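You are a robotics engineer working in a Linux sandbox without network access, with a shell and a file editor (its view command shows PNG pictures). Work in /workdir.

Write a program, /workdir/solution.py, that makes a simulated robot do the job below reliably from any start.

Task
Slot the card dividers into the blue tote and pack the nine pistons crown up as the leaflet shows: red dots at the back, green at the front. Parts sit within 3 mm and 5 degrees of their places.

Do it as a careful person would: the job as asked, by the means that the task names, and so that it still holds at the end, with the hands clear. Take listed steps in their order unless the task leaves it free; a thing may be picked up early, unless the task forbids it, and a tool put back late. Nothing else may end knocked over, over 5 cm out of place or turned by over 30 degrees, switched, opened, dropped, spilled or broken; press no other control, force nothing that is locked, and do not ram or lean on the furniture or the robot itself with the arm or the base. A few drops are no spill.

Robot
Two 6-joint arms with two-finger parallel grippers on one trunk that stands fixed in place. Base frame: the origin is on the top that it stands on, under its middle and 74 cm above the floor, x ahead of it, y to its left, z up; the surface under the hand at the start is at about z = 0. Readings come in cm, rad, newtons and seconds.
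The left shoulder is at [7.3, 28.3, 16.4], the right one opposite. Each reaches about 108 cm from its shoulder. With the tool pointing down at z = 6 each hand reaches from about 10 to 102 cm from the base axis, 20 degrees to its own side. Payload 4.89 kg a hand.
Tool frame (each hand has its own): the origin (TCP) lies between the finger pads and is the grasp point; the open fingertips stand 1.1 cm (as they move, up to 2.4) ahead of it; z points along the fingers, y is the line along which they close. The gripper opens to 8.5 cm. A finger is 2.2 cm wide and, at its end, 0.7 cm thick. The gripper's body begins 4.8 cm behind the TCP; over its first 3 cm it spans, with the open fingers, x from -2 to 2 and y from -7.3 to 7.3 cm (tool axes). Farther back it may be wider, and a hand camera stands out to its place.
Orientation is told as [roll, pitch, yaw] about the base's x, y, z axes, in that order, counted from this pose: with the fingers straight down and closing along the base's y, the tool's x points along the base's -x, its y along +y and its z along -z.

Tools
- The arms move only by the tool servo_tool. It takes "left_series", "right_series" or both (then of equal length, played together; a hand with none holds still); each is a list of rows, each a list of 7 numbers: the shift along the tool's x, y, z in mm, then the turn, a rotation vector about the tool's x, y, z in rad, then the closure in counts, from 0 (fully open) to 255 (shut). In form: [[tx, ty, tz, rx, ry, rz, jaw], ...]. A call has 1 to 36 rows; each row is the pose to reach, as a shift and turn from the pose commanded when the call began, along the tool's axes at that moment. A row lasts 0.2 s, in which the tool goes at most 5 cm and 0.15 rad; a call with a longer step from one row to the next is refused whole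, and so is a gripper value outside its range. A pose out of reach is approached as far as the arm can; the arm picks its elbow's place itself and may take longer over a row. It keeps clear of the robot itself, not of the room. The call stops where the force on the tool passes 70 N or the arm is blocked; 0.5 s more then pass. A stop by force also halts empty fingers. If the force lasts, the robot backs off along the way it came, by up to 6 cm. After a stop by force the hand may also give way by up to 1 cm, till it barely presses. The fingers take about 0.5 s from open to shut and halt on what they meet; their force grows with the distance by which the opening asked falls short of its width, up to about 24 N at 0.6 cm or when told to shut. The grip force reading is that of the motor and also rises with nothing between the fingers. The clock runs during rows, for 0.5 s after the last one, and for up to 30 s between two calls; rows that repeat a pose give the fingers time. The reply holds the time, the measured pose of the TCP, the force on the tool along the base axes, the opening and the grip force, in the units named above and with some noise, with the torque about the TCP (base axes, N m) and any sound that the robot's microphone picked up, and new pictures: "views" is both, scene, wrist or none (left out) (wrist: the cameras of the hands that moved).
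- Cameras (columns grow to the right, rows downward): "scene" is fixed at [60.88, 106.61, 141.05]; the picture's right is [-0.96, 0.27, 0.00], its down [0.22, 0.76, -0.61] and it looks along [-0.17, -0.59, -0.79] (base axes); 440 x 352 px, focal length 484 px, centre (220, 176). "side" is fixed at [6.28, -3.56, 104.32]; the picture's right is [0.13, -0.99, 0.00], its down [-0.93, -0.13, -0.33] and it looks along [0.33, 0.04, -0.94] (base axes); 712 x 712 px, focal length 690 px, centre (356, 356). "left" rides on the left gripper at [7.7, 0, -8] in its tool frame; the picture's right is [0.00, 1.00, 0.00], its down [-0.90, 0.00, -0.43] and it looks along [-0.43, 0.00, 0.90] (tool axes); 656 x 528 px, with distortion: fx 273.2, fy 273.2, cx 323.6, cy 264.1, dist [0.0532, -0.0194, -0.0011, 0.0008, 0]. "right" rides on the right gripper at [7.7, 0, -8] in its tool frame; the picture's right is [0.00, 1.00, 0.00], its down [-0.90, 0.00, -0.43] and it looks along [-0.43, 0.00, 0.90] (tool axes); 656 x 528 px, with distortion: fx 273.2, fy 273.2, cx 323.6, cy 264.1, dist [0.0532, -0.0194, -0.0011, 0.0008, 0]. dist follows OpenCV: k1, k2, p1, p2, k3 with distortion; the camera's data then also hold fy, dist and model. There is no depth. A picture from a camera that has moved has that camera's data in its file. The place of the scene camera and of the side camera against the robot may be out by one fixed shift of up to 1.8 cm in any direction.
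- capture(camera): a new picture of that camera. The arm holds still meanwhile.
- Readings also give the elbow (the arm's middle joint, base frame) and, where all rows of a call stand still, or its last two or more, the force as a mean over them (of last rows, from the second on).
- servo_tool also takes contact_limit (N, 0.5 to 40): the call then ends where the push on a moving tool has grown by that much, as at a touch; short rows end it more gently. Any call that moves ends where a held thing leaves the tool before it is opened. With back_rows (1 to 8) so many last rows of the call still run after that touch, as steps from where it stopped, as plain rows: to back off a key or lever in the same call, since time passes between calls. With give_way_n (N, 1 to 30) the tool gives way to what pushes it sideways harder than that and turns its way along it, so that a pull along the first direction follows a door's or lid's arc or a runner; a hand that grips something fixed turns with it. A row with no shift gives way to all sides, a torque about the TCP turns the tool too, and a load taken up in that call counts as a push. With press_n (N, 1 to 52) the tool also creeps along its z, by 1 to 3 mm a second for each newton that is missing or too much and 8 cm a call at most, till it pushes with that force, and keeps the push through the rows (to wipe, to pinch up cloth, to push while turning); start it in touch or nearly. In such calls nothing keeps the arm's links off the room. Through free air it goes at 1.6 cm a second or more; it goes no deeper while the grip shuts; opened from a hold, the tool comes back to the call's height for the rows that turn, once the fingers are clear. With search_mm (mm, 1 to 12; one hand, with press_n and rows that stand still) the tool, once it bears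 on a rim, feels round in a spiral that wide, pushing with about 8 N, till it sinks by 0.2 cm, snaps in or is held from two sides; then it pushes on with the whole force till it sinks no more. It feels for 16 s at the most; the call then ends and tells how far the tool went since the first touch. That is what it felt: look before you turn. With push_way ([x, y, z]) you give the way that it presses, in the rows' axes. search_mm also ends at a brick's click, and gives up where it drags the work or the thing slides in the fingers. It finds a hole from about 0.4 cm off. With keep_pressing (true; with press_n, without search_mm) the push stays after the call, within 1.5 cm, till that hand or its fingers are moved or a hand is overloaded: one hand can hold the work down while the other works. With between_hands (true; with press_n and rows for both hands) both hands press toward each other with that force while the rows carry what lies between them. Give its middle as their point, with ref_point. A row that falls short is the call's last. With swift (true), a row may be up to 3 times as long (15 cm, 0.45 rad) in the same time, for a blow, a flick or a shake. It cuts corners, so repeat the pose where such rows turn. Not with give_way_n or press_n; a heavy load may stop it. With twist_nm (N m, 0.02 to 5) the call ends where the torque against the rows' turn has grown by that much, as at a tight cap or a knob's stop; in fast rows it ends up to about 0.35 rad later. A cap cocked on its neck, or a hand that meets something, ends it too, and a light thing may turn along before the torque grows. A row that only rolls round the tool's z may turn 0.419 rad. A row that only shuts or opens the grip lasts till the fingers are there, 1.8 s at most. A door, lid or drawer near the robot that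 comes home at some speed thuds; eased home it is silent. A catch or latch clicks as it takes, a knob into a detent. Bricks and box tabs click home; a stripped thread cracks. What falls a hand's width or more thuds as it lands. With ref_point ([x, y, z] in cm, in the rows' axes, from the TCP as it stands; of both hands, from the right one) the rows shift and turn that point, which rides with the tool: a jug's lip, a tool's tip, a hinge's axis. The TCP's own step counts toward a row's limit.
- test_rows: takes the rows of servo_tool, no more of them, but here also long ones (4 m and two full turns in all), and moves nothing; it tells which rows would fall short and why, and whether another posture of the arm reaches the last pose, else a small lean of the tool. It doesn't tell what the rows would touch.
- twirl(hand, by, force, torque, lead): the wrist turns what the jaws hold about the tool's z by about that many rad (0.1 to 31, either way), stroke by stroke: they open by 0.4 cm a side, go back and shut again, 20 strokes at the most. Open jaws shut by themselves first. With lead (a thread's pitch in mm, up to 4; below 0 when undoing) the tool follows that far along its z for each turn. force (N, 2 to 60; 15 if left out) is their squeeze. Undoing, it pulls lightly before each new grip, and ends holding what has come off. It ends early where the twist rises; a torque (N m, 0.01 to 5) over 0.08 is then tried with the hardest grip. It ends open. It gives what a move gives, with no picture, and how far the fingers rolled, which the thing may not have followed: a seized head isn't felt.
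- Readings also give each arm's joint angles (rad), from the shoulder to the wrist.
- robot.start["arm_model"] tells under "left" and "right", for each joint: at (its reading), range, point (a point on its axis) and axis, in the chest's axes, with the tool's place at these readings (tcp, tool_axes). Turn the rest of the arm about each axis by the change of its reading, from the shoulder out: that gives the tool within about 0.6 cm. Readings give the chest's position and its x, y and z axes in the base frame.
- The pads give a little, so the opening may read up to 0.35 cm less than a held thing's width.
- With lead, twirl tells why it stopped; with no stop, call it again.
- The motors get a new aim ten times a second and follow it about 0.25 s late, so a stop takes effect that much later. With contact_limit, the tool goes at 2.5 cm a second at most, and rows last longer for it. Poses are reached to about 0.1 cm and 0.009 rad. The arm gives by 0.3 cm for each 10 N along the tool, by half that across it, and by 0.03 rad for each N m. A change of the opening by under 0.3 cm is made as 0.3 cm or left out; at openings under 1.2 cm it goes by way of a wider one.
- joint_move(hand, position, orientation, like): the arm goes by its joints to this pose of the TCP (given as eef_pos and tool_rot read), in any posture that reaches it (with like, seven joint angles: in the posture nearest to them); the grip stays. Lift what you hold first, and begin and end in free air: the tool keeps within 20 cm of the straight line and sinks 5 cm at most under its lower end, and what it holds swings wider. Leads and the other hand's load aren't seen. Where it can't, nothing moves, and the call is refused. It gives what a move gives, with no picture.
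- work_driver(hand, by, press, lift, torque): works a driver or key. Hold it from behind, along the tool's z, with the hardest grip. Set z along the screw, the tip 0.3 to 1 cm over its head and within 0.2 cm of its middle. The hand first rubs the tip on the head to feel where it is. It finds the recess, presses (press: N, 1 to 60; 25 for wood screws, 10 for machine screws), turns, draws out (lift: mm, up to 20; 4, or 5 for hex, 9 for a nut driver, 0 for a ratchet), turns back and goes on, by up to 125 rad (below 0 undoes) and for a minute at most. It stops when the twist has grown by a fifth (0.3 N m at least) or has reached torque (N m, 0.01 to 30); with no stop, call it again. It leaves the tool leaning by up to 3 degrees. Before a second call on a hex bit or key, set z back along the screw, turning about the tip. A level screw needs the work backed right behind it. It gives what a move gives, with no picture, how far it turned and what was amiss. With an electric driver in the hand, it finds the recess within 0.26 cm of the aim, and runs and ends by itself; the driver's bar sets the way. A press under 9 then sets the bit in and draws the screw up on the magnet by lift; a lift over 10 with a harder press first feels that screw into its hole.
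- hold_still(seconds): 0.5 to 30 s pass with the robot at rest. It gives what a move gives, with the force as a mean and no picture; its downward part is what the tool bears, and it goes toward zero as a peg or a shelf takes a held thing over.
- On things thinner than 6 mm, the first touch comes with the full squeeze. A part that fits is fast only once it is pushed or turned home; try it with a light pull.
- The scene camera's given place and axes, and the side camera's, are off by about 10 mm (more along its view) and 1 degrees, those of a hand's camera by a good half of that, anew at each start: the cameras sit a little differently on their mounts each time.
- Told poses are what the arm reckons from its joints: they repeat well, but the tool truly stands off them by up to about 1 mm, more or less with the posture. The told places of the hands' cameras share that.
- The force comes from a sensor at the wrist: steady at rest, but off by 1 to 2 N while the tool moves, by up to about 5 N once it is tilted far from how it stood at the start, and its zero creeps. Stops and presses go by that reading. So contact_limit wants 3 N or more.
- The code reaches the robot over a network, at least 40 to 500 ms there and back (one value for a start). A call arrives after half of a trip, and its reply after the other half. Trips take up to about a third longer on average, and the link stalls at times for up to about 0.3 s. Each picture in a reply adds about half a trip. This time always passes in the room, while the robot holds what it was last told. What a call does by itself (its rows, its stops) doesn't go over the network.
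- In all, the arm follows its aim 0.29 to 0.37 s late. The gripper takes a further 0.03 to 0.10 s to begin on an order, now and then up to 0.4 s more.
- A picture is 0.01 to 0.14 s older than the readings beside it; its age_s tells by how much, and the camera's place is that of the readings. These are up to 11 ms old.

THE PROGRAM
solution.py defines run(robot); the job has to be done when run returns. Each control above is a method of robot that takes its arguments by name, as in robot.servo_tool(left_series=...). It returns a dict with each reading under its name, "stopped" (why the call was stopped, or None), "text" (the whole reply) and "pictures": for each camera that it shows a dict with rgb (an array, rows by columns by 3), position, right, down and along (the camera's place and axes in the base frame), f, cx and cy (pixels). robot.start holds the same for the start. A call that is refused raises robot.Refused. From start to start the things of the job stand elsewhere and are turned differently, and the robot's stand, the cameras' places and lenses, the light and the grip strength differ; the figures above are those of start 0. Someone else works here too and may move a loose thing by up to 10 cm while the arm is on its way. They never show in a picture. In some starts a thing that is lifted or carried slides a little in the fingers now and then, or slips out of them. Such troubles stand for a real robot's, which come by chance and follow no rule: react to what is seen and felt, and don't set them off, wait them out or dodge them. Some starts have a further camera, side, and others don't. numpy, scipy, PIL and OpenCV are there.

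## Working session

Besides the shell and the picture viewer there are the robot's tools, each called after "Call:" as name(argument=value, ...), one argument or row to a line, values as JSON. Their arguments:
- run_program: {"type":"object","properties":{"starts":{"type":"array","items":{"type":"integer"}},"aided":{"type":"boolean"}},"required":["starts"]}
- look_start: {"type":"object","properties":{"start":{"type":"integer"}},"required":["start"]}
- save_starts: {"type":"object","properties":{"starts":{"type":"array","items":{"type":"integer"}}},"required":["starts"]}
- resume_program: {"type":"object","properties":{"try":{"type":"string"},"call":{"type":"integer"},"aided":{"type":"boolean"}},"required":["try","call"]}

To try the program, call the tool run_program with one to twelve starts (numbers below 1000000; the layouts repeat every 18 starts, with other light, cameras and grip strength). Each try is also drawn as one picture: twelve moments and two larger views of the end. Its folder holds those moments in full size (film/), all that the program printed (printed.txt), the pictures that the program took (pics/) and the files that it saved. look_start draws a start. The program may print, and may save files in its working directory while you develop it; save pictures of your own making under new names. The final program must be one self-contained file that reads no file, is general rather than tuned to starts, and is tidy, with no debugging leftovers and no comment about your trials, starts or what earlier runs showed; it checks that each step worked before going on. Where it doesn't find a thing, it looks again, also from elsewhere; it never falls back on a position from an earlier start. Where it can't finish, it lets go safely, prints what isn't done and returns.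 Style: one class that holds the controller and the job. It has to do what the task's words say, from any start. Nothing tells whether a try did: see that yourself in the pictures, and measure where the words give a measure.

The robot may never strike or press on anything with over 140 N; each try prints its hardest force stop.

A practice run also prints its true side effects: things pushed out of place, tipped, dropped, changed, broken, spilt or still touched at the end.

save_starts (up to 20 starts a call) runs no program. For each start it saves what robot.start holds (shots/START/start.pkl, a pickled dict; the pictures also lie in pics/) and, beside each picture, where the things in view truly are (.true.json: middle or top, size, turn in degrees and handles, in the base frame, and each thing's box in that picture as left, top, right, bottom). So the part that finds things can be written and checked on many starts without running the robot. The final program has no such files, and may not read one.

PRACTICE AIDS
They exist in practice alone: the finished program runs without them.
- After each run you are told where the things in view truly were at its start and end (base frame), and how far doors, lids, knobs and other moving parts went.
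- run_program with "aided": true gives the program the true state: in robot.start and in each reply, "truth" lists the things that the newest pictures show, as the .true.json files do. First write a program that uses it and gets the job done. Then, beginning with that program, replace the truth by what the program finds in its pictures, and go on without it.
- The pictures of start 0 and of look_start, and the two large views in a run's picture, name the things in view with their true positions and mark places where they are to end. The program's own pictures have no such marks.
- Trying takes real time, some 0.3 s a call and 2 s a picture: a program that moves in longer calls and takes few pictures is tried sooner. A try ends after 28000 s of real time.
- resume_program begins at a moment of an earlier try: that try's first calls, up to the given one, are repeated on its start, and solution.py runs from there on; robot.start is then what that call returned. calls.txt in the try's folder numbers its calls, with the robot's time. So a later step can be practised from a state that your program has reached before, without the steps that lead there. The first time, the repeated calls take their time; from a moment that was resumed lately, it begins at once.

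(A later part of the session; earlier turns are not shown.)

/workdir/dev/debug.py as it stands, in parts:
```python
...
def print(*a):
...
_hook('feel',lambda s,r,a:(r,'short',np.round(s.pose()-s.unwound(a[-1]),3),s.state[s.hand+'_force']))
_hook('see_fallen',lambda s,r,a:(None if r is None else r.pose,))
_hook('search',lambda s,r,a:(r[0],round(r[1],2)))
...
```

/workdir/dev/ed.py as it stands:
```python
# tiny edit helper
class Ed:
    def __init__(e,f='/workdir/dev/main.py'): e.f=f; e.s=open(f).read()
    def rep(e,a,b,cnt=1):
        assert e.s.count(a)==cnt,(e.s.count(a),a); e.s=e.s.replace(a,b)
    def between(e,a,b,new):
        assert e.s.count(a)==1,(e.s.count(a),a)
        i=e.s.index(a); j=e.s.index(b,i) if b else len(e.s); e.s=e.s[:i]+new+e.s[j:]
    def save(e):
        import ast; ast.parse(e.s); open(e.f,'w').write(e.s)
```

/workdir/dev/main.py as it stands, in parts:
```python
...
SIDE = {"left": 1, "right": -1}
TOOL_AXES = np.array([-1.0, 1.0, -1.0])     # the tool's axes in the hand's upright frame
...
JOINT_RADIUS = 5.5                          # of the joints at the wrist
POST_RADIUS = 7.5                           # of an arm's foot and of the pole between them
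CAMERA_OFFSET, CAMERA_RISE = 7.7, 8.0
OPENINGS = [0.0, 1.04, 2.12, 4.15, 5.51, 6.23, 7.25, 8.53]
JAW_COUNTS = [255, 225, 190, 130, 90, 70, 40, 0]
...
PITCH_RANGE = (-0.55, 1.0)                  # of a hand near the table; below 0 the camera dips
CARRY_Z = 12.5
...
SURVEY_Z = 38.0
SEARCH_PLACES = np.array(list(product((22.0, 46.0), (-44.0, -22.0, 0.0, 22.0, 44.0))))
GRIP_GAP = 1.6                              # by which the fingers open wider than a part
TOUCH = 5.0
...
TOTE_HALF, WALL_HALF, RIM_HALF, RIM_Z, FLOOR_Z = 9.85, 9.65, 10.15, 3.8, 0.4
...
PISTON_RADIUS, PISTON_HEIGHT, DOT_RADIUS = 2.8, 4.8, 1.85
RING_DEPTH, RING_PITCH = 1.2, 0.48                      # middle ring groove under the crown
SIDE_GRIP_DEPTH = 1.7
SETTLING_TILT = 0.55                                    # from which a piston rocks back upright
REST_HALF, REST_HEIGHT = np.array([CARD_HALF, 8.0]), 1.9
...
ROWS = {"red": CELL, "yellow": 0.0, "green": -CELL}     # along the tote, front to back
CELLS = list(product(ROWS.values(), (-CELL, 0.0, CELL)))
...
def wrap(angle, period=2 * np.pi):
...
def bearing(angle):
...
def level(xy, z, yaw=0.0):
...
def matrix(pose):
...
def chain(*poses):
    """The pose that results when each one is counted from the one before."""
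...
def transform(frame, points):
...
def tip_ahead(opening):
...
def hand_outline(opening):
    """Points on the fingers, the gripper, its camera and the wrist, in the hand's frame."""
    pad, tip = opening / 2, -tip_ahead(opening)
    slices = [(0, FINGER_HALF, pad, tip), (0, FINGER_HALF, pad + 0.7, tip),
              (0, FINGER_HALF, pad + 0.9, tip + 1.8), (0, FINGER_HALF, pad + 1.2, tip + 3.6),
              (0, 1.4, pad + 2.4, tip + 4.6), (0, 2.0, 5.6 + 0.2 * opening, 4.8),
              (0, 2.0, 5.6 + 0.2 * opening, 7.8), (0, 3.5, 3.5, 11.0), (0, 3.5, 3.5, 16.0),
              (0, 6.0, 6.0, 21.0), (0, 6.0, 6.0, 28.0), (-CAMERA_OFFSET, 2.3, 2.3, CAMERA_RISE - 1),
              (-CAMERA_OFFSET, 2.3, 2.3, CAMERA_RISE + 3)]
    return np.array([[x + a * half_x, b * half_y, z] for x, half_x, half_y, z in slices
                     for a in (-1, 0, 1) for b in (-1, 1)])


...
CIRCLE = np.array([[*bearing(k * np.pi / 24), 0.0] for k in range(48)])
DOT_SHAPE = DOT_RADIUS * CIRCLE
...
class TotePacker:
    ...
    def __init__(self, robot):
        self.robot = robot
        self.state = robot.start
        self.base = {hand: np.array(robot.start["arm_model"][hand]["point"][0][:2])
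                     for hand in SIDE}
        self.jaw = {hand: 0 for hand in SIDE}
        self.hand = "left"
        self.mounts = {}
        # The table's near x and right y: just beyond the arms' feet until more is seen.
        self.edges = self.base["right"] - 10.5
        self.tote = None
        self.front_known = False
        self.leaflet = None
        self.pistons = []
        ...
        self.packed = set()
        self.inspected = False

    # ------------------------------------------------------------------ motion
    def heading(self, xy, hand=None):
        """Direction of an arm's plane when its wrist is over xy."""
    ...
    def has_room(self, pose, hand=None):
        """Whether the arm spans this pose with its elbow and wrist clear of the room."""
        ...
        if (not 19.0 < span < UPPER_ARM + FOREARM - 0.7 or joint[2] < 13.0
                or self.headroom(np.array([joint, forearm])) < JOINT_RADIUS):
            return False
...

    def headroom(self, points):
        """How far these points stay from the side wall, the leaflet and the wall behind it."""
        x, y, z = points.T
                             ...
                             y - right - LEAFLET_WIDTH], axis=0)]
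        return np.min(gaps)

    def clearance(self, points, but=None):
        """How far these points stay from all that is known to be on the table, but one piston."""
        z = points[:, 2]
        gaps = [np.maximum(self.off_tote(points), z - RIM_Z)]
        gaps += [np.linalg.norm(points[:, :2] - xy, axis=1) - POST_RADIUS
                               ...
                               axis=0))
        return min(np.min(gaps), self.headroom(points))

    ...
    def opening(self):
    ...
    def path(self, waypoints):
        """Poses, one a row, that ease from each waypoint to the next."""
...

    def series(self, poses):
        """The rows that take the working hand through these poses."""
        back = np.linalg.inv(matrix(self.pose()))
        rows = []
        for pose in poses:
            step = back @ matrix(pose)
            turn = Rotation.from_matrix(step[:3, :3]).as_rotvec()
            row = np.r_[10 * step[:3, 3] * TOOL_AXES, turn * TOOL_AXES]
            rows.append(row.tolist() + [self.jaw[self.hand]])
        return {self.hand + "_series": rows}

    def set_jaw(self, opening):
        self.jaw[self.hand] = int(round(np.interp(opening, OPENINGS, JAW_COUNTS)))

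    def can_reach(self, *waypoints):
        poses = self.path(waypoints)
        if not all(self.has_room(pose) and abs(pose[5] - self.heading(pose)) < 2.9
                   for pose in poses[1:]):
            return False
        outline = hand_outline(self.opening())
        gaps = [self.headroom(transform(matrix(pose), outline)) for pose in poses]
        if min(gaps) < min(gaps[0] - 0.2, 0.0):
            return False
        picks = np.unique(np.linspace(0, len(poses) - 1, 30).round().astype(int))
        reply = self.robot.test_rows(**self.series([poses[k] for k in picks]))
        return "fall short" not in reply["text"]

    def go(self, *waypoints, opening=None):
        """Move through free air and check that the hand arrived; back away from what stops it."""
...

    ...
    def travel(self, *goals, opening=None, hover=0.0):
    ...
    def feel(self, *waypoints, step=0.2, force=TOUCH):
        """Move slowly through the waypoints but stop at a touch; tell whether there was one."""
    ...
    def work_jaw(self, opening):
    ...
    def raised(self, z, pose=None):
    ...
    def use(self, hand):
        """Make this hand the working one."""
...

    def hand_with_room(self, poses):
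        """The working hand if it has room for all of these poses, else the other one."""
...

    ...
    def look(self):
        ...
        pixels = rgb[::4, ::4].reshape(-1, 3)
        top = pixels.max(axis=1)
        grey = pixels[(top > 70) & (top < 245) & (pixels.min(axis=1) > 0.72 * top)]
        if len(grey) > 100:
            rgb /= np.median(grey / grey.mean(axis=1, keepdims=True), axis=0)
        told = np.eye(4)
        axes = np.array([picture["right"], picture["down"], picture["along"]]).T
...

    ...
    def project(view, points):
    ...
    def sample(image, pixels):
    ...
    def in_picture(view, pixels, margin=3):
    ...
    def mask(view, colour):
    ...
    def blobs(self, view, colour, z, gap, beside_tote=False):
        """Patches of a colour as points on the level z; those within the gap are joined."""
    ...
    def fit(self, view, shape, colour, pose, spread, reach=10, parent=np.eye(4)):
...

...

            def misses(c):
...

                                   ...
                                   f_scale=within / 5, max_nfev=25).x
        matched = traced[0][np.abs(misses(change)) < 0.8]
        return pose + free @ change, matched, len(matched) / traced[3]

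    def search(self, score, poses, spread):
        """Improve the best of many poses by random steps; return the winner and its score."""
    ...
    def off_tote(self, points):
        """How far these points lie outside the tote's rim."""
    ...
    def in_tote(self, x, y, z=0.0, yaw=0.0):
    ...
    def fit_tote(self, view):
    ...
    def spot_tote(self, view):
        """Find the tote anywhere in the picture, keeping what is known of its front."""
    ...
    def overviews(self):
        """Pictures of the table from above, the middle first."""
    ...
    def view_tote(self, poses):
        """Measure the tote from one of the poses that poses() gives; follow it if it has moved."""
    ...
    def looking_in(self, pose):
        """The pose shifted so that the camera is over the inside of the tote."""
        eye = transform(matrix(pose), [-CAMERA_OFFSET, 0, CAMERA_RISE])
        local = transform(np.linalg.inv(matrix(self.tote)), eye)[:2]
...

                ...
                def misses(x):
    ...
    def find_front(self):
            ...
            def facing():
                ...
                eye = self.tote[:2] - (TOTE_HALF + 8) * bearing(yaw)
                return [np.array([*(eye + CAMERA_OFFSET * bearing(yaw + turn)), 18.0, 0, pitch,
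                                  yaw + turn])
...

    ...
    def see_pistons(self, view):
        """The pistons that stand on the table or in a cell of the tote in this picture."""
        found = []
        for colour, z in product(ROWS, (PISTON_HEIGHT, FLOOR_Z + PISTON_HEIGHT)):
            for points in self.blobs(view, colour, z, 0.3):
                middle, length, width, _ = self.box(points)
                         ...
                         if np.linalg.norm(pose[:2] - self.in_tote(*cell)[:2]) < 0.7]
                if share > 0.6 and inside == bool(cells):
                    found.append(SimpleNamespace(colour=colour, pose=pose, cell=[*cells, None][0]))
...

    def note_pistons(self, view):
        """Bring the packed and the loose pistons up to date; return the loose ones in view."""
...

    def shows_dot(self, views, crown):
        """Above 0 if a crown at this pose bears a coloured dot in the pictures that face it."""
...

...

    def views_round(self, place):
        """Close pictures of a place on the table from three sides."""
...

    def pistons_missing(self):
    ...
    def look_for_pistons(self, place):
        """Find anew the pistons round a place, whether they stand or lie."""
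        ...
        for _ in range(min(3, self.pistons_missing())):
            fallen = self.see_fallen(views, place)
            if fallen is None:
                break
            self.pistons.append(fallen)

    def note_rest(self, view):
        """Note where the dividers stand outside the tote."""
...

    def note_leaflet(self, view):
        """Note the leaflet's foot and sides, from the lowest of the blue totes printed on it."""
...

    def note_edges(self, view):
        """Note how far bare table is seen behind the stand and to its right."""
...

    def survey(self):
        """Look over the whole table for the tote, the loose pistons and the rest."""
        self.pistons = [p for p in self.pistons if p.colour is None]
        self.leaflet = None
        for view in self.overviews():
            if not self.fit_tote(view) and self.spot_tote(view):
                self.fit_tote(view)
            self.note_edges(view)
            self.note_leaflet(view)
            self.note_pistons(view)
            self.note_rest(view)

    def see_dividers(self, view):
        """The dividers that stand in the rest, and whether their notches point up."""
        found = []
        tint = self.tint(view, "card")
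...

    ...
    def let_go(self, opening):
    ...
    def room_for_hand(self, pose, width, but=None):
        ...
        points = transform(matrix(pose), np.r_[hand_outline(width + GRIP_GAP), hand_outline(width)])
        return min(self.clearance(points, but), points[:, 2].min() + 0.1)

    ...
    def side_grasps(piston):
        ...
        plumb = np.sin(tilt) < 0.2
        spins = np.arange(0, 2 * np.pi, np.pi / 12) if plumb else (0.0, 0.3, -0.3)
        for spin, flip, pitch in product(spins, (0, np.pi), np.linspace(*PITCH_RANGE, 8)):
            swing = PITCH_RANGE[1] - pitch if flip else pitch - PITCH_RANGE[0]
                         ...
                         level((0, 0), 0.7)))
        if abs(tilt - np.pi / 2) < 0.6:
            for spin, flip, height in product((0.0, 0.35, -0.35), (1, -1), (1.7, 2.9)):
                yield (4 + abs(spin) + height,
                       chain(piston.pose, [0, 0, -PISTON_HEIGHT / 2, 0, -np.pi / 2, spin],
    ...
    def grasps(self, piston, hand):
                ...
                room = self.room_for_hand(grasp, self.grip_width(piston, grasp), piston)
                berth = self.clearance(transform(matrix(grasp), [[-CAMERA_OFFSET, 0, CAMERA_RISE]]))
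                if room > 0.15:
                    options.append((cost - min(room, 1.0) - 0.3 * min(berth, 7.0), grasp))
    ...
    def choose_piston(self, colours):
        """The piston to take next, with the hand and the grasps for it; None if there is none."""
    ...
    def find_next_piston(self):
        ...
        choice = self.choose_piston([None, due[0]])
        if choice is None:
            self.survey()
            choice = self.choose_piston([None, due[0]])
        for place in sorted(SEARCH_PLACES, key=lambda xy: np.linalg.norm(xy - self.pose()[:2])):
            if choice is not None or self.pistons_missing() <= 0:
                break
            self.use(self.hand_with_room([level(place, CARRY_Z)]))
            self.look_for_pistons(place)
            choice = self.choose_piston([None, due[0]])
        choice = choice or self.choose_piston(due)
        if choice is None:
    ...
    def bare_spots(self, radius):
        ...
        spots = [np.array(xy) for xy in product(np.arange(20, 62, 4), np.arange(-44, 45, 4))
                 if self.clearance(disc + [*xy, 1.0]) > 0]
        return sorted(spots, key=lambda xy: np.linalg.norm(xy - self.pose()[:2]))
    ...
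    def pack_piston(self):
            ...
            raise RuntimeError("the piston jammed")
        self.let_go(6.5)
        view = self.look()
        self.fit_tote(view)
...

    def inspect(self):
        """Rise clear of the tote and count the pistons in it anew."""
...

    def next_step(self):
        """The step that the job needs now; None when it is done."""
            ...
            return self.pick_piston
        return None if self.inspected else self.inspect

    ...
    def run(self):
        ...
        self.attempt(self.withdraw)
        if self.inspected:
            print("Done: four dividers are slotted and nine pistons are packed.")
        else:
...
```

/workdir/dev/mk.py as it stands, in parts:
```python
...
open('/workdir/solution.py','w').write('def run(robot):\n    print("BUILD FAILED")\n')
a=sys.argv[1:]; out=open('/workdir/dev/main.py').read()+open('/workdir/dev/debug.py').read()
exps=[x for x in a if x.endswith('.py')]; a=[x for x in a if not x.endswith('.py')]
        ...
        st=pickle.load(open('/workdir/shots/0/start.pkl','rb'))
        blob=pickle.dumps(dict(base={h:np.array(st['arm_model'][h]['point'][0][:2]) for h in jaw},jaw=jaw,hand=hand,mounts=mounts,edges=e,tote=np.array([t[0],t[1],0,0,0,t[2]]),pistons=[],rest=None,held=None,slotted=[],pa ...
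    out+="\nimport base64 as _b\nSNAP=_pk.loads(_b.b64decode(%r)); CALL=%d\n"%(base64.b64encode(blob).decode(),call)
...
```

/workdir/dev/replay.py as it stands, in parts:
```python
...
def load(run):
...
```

View /workdir/dev/a.png

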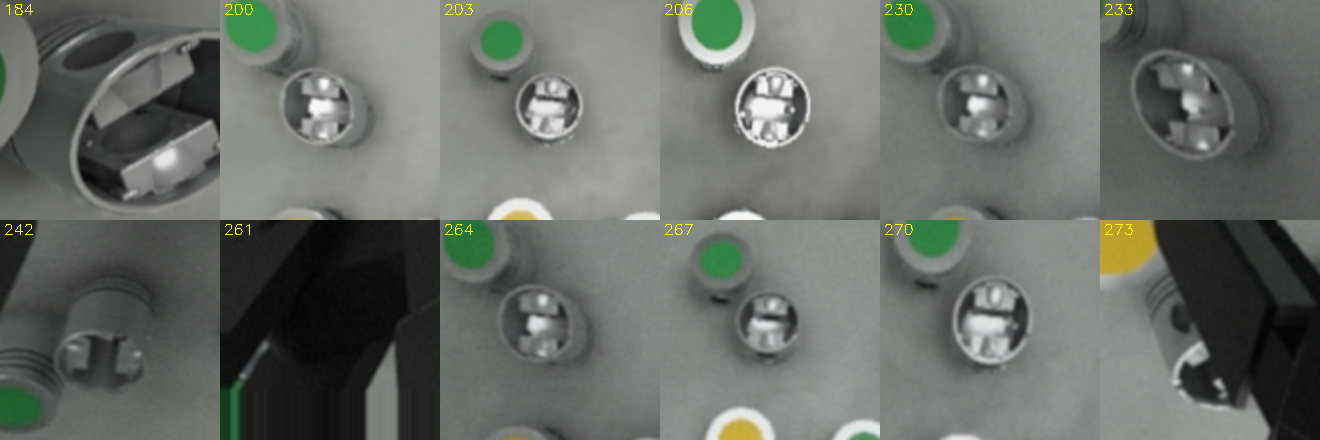

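```bash
cd /workdir; python - <<'E'
import sys; sys.path.insert(0,'dev')
from ed import *
e=Ed(); rep,between=e.rep,e.between
# per-point gaps
rep('''"""How far these points stay from the side wall, the leaflet and the wall behind it."""''','''"""How far each point stays from the side wall, the leaflet and the wall behind it."""''')
rep("        return np.min(gaps)\n","        return np.min(gaps, axis=0)\n")
rep('''"""How far these points stay from all that is known to be on the table, but one piston."""''','''"""How far each point stays from all that is known to be on the table, but one piston."""''')
rep("        gaps = [np.maximum(self.off_tote(points), z - RIM_Z)]","        gaps = [self.headroom(points), np.maximum(self.off_tote(points), z - RIM_Z)]")
rep("        return min(np.min(gaps), self.headroom(points))","        return np.min(gaps, axis=0)")
rep("self.headroom(np.array([joint, forearm])) < JOINT_RADIUS","self.headroom(np.array([joint, forearm])).min() < JOINT_RADIUS")
rep("min(self.clearance(points, but), points","min(self.clearance(points, but).min(), points")
rep("[[-CAMERA_OFFSET, 0, CAMERA_RISE]]))\n","[CAMERA]))[0]\n")
rep("eye = transform(matrix(pose), [-CAMERA_OFFSET, 0, CAMERA_RISE])","eye = transform(matrix(pose), CAMERA)")
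rep("CAMERA_OFFSET, CAMERA_RISE = 7.7, 8.0\n","CAMERA = np.array([-7.7, 0.0, 8.0])         # in the hand's frame\n")
rep("""(0, 6.0, 6.0, 28.0), (-CAMERA_OFFSET, 2.3, 2.3, CAMERA_RISE - 1),
              (-CAMERA_OFFSET, 2.3, 2.3, CAMERA_RISE + 3)]""","""(0, 6.0, 6.0, 28.0), (CAMERA[0], 2.3, 2.3, CAMERA[2] - 1),
              (CAMERA[0], 2.3, 2.3, CAMERA[2] + 3)]""")
rep("(eye + CAMERA_OFFSET * bearing(yaw + turn))","(eye - CAMERA[0] * bearing(yaw + turn))")
rep("if self.clearance(disc + [*xy, 1.0]) > 0]","if self.clearance(disc + [*xy, 1.0]).min() > 0]")
between("    def can_reach(","    def go(self",'''    def can_reach(self, *waypoints):
        """Whether the arm has room all the way; it may leave a tight place that it is in."""
        poses, outline = self.path(waypoints), hand_outline(self.opening())
        roomy = [self.has_room(pose) and abs(pose[5] - self.heading(pose)) < 2.9
                 and self.headroom(transform(matrix(pose), outline)).min() > 0 for pose in poses]
        if not all(roomy[min(np.argmax(roomy), len(poses) // 2):]):
            return False
        picks = np.unique(np.linspace(0, len(poses) - 1, 30).round().astype(int))
        reply = self.robot.test_rows(**self.series([poses[k] for k in picks]))
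        return "fall short" not in reply["text"]

''')
between("    def series(","    def set_jaw(",'''    def series(self, poses):
        """The rows that take the working hand through these poses."""
        back = np.linalg.inv(matrix(self.pose()))
        rows, last = [], np.zeros(3)
        for pose in poses:
            step = back @ matrix(pose)
            turn = Rotation.from_matrix(step[:3, :3]).as_rotvec()
            if np.linalg.norm(turn - last) > np.pi:
                turn *= 1 - 2 * np.pi / np.linalg.norm(turn)
            rows.append([*(10 * step[:3, 3] * TOOL_AXES).tolist(), *(turn * TOOL_AXES).tolist(),
                         self.jaw[self.hand]])
            last = turn
        return {self.hand + "_series": rows}

''')
rep("""        top = pixels.max(axis=1)
        grey = pixels[(top > 70) & (top < 245) & (pixels.min(axis=1) > 0.72 * top)]
        if len(grey) > 100:
            rgb /= np.median(grey / grey.mean(axis=1, keepdims=True), axis=0)
""","""        pixels = pixels[(pixels.max(axis=1) > 70) & (pixels.max(axis=1) < 245)]
        white = np.ones(3, np.float32)
        for evenness in (0.5, 0.75):
            grey = pixels[(pixels / white).min(axis=1) > evenness * (pixels / white).max(axis=1)]
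            if len(grey) > 100:
                white = np.median(grey / grey.mean(axis=1, keepdims=True), axis=0)
        rgb /= white
""")
rep("""        matched = traced[0][np.abs(misses(change)) < 0.8]
""","""        left = misses(change)
        matched = traced[0][np.abs(left - np.clip(np.median(left), -1, 1)) < 0.8]
""")
rep("""        for colour, z in product(ROWS, (PISTON_HEIGHT, FLOOR_Z + PISTON_HEIGHT)):
""","""        floors = (0.0, FLOOR_Z) if view.hand[2, 3] < SURVEY_Z - 5 else (0.0,)
        for colour, z in product(ROWS, PISTON_HEIGHT + np.array(floors)):
""")
rep('''"""The pistons that stand on the table or in a cell of the tote in this picture."""''','''"""The pistons that stand on the table and, in a close picture, in the tote's cells."""''')
rep("""                if share > 0.6 and inside == bool(cells):""","""                if share > 0.6 and inside == bool(cells) and self.headroom(pose[None, :3]) > 0:""")

between("    def shows_dot(","    def views_round(",'''    def mouth_contrast(self, view, poses):
        """How clearly a skirt's bright, level edge shows round a dark hollow at these places."""
        points = poses[:, None, None, :3] + np.multiply.outer([SKIRT_RADIUS, SKIRT_RADIUS - 0.35],
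                                                              CIRCLE[::2])
        edge, hollow = self.sample(view.shade, self.project(view, points.reshape(-1, 3))).reshape(
            points.shape[:3]).transpose(1, 0, 2)
        return np.maximum(np.tanh((edge - hollow) / 0.25).mean(axis=1), 0.0)

    def shows_dot(self, views, crown):
        """Above 0 if a crown at this pose bears a coloured dot in the pictures that face it."""
        frame, evidence = matrix(crown), 0.0
        for view in views:
            sight = view.camera[:3, 3] - crown[:3]
            pixels = self.project(view, transform(frame, 0.6 * DOT_SHAPE))
            coloured = max(self.sample(self.mask(view, colour), pixels).mean() for colour in ROWS)
            evidence += max(0.0, sight @ frame[:3, 2] / np.linalg.norm(sight)) * (coloured - 0.4)
        return evidence

    def busyness(self, views, points):
        """How much fine grey detail most of the pictures show round each point."""
        details = []
        for view in views:
            lines = cv2.morphologyEx(cv2.GaussianBlur(view.shade, (0, 0), 0.7), cv2.MORPH_BLACKHAT,
                                     np.ones((5, 5)))
            grey = (view.hsv[..., 1] < 0.3) & (view.hsv[..., 2] > 40)
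            pixels = self.project(view, points)
            detail = self.sample(cv2.blur(np.minimum(lines, 0.15) * grey, (21, 21)), pixels)
            details.append(detail * self.in_picture(view, pixels))
        return np.sort(details, axis=0)[-2]

    def see_fallen(self, views, place):
        """A piston near the place that is not yet known, by its rings or its skirt; else None."""
        def unknown(points):
            fresh = (points[:, 2] > 0.8) & (points[:, 2] < 9) & (self.headroom(points) > 2)
            rings = [transform(matrix(p.pose), [0, 0, -RING_DEPTH]) for p in self.pistons]
            for ring in rings + [self.in_tote(*cell, RIM_Z)[:3] for cell in self.packed]:
                fresh &= np.linalg.norm(points - ring, axis=1) > 4
            return fresh

        def scoring(contrast):
            return lambda poses: unknown(poses[:, :3]) * np.mean(
                [contrast(view, poses) for view in views], axis=0)

        spots = self.random.uniform([-14, -14, 1], [14, 14, 8], (200000, 3)) + [*place[:2], 0]
        spots = spots[np.argsort(-self.busyness(views, spots) * unknown(spots))[:8000]].repeat(8, axis=0)
        tilts = np.pi / 2 * np.minimum(1.0, self.random.uniform(0, 1.8, len(spots)) ** 2)
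        seeds = np.c_[spots + self.random.normal(0, 0.4, spots.shape), 0 * tilts, tilts,
                      self.random.uniform(-np.pi, np.pi, len(spots))]
        ring, ringed = self.search(scoring(self.ring_contrast), seeds, [0.6, 0.6, 0.6, 0.15, 0.15, 0.15])
        if ringed > 0.5:
            crowns = [np.r_[ring[:3] + RING_DEPTH * axis, 0.0, np.arccos(axis[2]),
                            np.arctan2(axis[1], axis[0])]
                      for axis in np.outer((1, -1), matrix(ring)[:3, 2])]
            return max(crowns, key=lambda crown: self.shows_dot(views, crown))
        seeds[:, 2] = PISTON_HEIGHT + FLOOR_Z * (self.off_tote(seeds) < 0)
        mouth, hollow = self.search(scoring(self.mouth_contrast), seeds[::3], [0.4, 0.4, 0.1, 0, 0, 0])
        return np.r_[mouth[:3] - [0, 0, PISTON_HEIGHT], 0.0, np.pi, 0.0] if hollow > 0.45 else None

''')
rep("""            fallen = self.see_fallen(views, place)
            if fallen is None:
                break
            self.pistons.append(fallen)
""","""            crown = self.see_fallen(views, place)
            if crown is None:
                break
            self.pistons.append(SimpleNamespace(colour=None, pose=crown, cell=None))

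    def odd_places(self, views):
        \"\"\"The places on the table that look least bare although nothing is known to be there.\"\"\"
        spots = np.array(list(product(range(0, 68), range(-62, 58), [PISTON_RADIUS])))
        spots = spots[self.clearance(spots) > 2.2]
        spots, places = spots[np.argsort(-self.busyness(views, spots))], []
        while len(spots) and len(places) < 3:
            places.append(spots[0])
            spots = spots[np.linalg.norm(spots - spots[0], axis=1) > 12]
        return places
""")
rep("SIDE_GRIP_DEPTH = 1.7\n","SKIRT_RADIUS = 2.7\n")
between("    def note_leaflet(","    def note_edges(",'''    def note_leaflet(self, views):
        """Note the leaflet's foot and right side, from the lowest of the totes printed on it."""
        seen = []
        for view in views:
            for points in self.blobs(view, "print", 2.0, 6.0, beside_tote=True):
                points = points[(points[:, 0] > self.tote[0] + RIM_HALF + 4)
                                & (np.abs(points[:, 1] - self.tote[1]) < 38)]
                if len(points) > 100:
                    foot = np.percentile(points[:, 0], 0.5)
                    sides = points[points[:, 0] < foot + 4, 1]
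                    if np.ptp(sides) > 28:
                        seen.append([foot - 2.0, sides.min() - 2.5])
        if seen:
            self.leaflet = np.min(seen, axis=0)

''')
between("    def survey(","    def see_dividers(",'''    def survey(self):
        """Look over the whole table for all that stands on it; return the pictures."""
        self.pistons = [p for p in self.pistons if p.colour is None or p.cell]
        views = []
        for view in self.overviews():
            if not self.fit_tote(view) and self.spot_tote(view):
                self.fit_tote(view)
            self.note_edges(view)
            self.note_pistons(view)
            self.note_rest(view)
            views.append(view)
        self.note_leaflet(views)
        return views

''')
between("        for spin, flip, pitch in product(spins","        if abs(tilt - np.pi / 2) < 0.6:",'''        for spin, flip, pitch, (depth, back) in product(spins, (0, np.pi), np.linspace(*PITCH_RANGE, 7),
                                                        ((1.7, 0.7), (0.7, 1.5))):
            swing = PITCH_RANGE[1] - pitch if flip else pitch - PITCH_RANGE[0]
            yield (4 * max(0.0, min(tilt, np.pi / 2) - 0.2 - swing) + 3 * abs(spin) * (not plumb)
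                   + 0.5 * abs(pitch) + 3 * back,
                   chain(piston.pose, [0, 0, -depth, 0, -tilt, spin], [0, 0, 0, 0, pitch, flip],
                         level((0, 0), back)))
''')
rep("yield (4 + abs(spin) + height,","yield (6.5 + abs(spin) + height,")
rep("spins = np.arange(0, 2 * np.pi, np.pi / 12) if plumb","spins = np.arange(0, np.pi, np.pi / 12) if plumb")
between("        if choice is None:\n            self.survey()","        choice = choice or",'''        if choice is None:
            views = self.survey()
            for place in [None, *self.odd_places(views), self.tote]:
                if place is not None and self.pistons_missing() > 0:
                    self.use(self.hand_near(place))
                    self.look_for_pistons(place)
                choice = self.choose_piston([None, due[0]])
                if choice is not None:
                    break
''')
rep('''    def hand_with_room(self, poses):''','''    def hand_near(self, place):
        """The hand to look closely at a place: the working one, or the one that has more room."""
        return max(SIDE, key=lambda hand: (
            sum(self.has_room(level(place[:2] + 6 * bearing(k), CARRY_Z), hand) for k in range(6)),
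            hand == self.hand))

    def hand_with_room(self, poses):''')
rep("SEARCH_PLACES = np.array(list(product((22.0, 46.0), (-44.0, -22.0, 0.0, 22.0, 44.0))))\n","")
between("    def inspect(","    def next_step(",'''    def centre_piston(self, cell, offset):
        """Nudge a piston to the middle of its cell, between fingers that nearly shut on it."""
        poses = [self.in_tote(*cell, RIM_Z + 0.5 + tip_ahead(2 * PISTON_RADIUS), (k + 0.5) * np.pi / 2)
                 for k in range(4)]
        poses = [pose for pose in poses
                 if abs(offset @ bearing(pose[5])) <= 0.72 * np.linalg.norm(offset)]
        poses.sort(key=lambda pose: abs(wrap(pose[5] - self.heading(pose))))
        if not self.feel(self.travel(*poses, opening=7.0, hover=CARRY_Z), step=0.4):
            for gap in (0.8, 0.45, 0.1, 1.2):
                self.work_jaw(2 * PISTON_RADIUS + gap)
        self.go(self.raised(CARRY_Z))

    def inspect(self):
        """See from two sides that each piston stands low and true in its cell; centre any other."""
        offsets = {cell: [] for cell in CELLS}
        for side in (1, -1):
            view, _ = self.view_tote(lambda: [
                level(self.tote[:2] + 4 * bearing(yaw), 23.0, yaw)
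                for yaw in self.heading(self.tote) + side * np.array([1.5, 2.0, 1.0, 2.5, 0.5, 0.0])])
            for piston in self.see_pistons(view):
                if piston.cell and piston.cell[0] == ROWS[piston.colour]:
                    offsets[piston.cell].append(piston.pose[:2] - self.in_tote(*piston.cell)[:2])
        self.packed = {cell for cell, seen in offsets.items()
                       if seen and np.ptp(seen, axis=0).max() < 0.35}
        if len(self.packed) < len(CELLS):
            self.lost_at = self.tote
            raise RuntimeError("not every cell holds its piston")
        astray = [cell for cell in CELLS if np.linalg.norm(np.mean(offsets[cell], axis=0)) > 0.2]
        self.inspections += 1
        self.done = not astray or self.inspections > 3
        for cell in astray if not self.done else []:
            self.centre_piston(cell, np.mean(offsets[cell], axis=0))

''')
rep("        self.inspected = False\n","        self.inspections = 0\n        self.done = False\n")
rep("return None if self.inspected else self.inspect","return None if self.done else self.inspect")
rep("        if self.inspected:\n","        if self.done:\n")
rep("""        self.let_go(6.5)
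""","""        self.work_jaw(2 * PISTON_RADIUS + 0.15)
        self.let_go(6.5)
""")
e.save()
m=Ed('dev/mk.py'); m.rep("inspected=False","inspections=0,done=False"); m.save()
d=Ed('dev/debug.py'); d.rep("(None if r is None else r.pose,))","(r,))\n_hook('odd_places',lambda s,r,a:([p[:2].tolist() for p in r],))\n_hook('centre_piston',lambda s,r,a:('NUDGE',a))"); d.save()
E
cat > dev/t22.py <<'E'
import sys,time; sys.path.insert(0,'dev')
from replay import *
def setup(P):
    for k in ('pistons','packed','rest','leaflet','slotted'): setattr(P,k,P.snap[k])
for run,ns in (('026_start19',(200,203,206,209)),('026_start19',(264,267,270,261)),('021_start9',range(288,298)),('024_start10',range(180,192))):
    P,caps,view=load(run); V=[view(c) for c in caps if c.n in ns and c.st[c.hand+'_eef_pos'][2]>30]
    view([c for c in caps if c.n>max(ns)][0]); setup(P); P.pistons=[p for p in P.pistons if p.colour]
    if P.leaflet is None: P.leaflet=np.array([52.2,-21.9])
    if P.rest is None: P.rest=M.level((34.7,20.5) if '9' in run[-1] else (32.6,25.3),4)
    pl=P.odd_places(V); print(run,len(V),pl,P.busyness(V,np.array(pl)))
P,caps,view=load('026_start19')
for n in (184,200,203,206,230,233,264,267,270,279,306,310):
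    v=view([c for c in caps if c.n==n][0]); o=[]
    for R in (2.6,2.7,2.8):
        M.SKIRT_RADIUS=R
        g=np.array([[26.4+a,-19.3+b,4.8,0,0,0] for a in np.arange(-.6,.61,.05) for b in np.arange(-.6,.61,.05)]); s=P.mouth_contrast(v,g); o.append((round(s.max(),2),g[s.argmax(),:2].round(2).tolist()))
    M.SKIRT_RADIUS=2.7; g=np.array([[a,b,4.8,0,0,0] for a in np.arange(10,48,.2) for b in np.arange(-40,15,.2) if np.hypot(a-26.4,b+19.3)>2]); s=P.mouth_contrast(v,g)
    print(n,o,'false',round(s.max(),2),g[s.argmax(),:2])
E
python dev/t22.py
```

```text
026_start19 4 [array([ 26. , -20. ,   2.8]), array([ 51. , -13. ,   2.8]), array([51. , 20. ,  2.8])] [0.066 0.019 0.019]
026_start19 3 [array([ 25. , -20. ,   2.8]), array([ 51. , -13. ,   2.8]), array([ 59. , -49. ,   2.8])] [0.057 0.017 0.015]
021_start9 3 [array([ 44. , -40. ,   2.8]), array([49. , 13. ,  2.8]), array([49. , -4. ,  2.8])] [0.049 0.028 0.027]
024_start10 4 [array([ 16. , -29. ,   2.8]), array([10. , 33. ,  2.8]), array([ 56. , -49. ,   2.8])] [0.038 0.017 0.015]
184 [(np.float32(0.93), [26.35, -19.35]), (np.float32(0.89), [26.45, -19.4]), (np.float32(0.74), [26.4, -19.25])] false 0.55 [ 31.6 -22.8]
200 [(np.float32(0.61), [26.55, -19.3]), (np.float32(0.69), [26.5, -19.25]), (np.float32(0.43), [26.55, -19.25])] false 0.39 [41.2  0. ]
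203 [(np.float32(0.66), [26.35, -19.3]), (np.float32(0.74), [26.4, -19.25]), (np.float32(0.48), [26.4, -19.25])] false 0.46 [40.4 -2.8]
206 [(np.float32(0.67), [26.45, -19.3]), (np.float32(0.77), [26.45, -19.3]), (np.float32(0.39), [26.4, -19.3])] false 0.43 [40.   7.2]
230 [(np.float32(0.47), [26.3, -19.25]), (np.float32(0.54), [26.35, -19.3]), (np.float32(0.37), [26.4, -19.3])] false 0.38 [41.  0.]
233 [(np.float32(0.66), [26.35, -19.3]), (np.float32(0.74), [26.35, -19.35]), (np.float32(0.49), [26.4, -19.35])] false 0.41 [ 47.2 -30. ]
264 [(np.float32(0.46), [26.3, -19.3]), (np.float32(0.58), [26.35, -19.3]), (np.float32(0.41), [26.4, -19.3])] false 0.4 [41.4 -1. ]
267 [(np.float32(0.59), [26.2, -19.35]), (np.float32(0.62), [26.25, -19.3]), (np.float32(0.46), [26.25, -19.3])] false 0.47 [41.2 -0.4]
270 [(np.float32(0.69), [26.2, -19.35]), (np.float32(0.77), [26.25, -19.35]), (np.float32(0.51), [26.25, -19.3])] false 0.43 [36.8  7.2]
279 [(np.float32(0.64), [26.6, -19.2]), (np.float32(0.63), [26.65, -19.2]), (np.float32(0.5), [26.85, -19.1])] false 0.51 [ 20.6 -23.4]
306 [(np.float32(0.78), [26.3, -19.35]), (np.float32(0.76), [26.3, -19.3]), (np.float32(0.7), [26.35, -19.2])] false 0.49 [26.4 -3.8]
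310 [(np.float32(0.69), [26.3, -19.25]), (np.float32(0.84), [26.25, -19.2]), (np.float32(0.46), [26.25, -19.2])] false 0.46 [ 28.2 -32.8]
```

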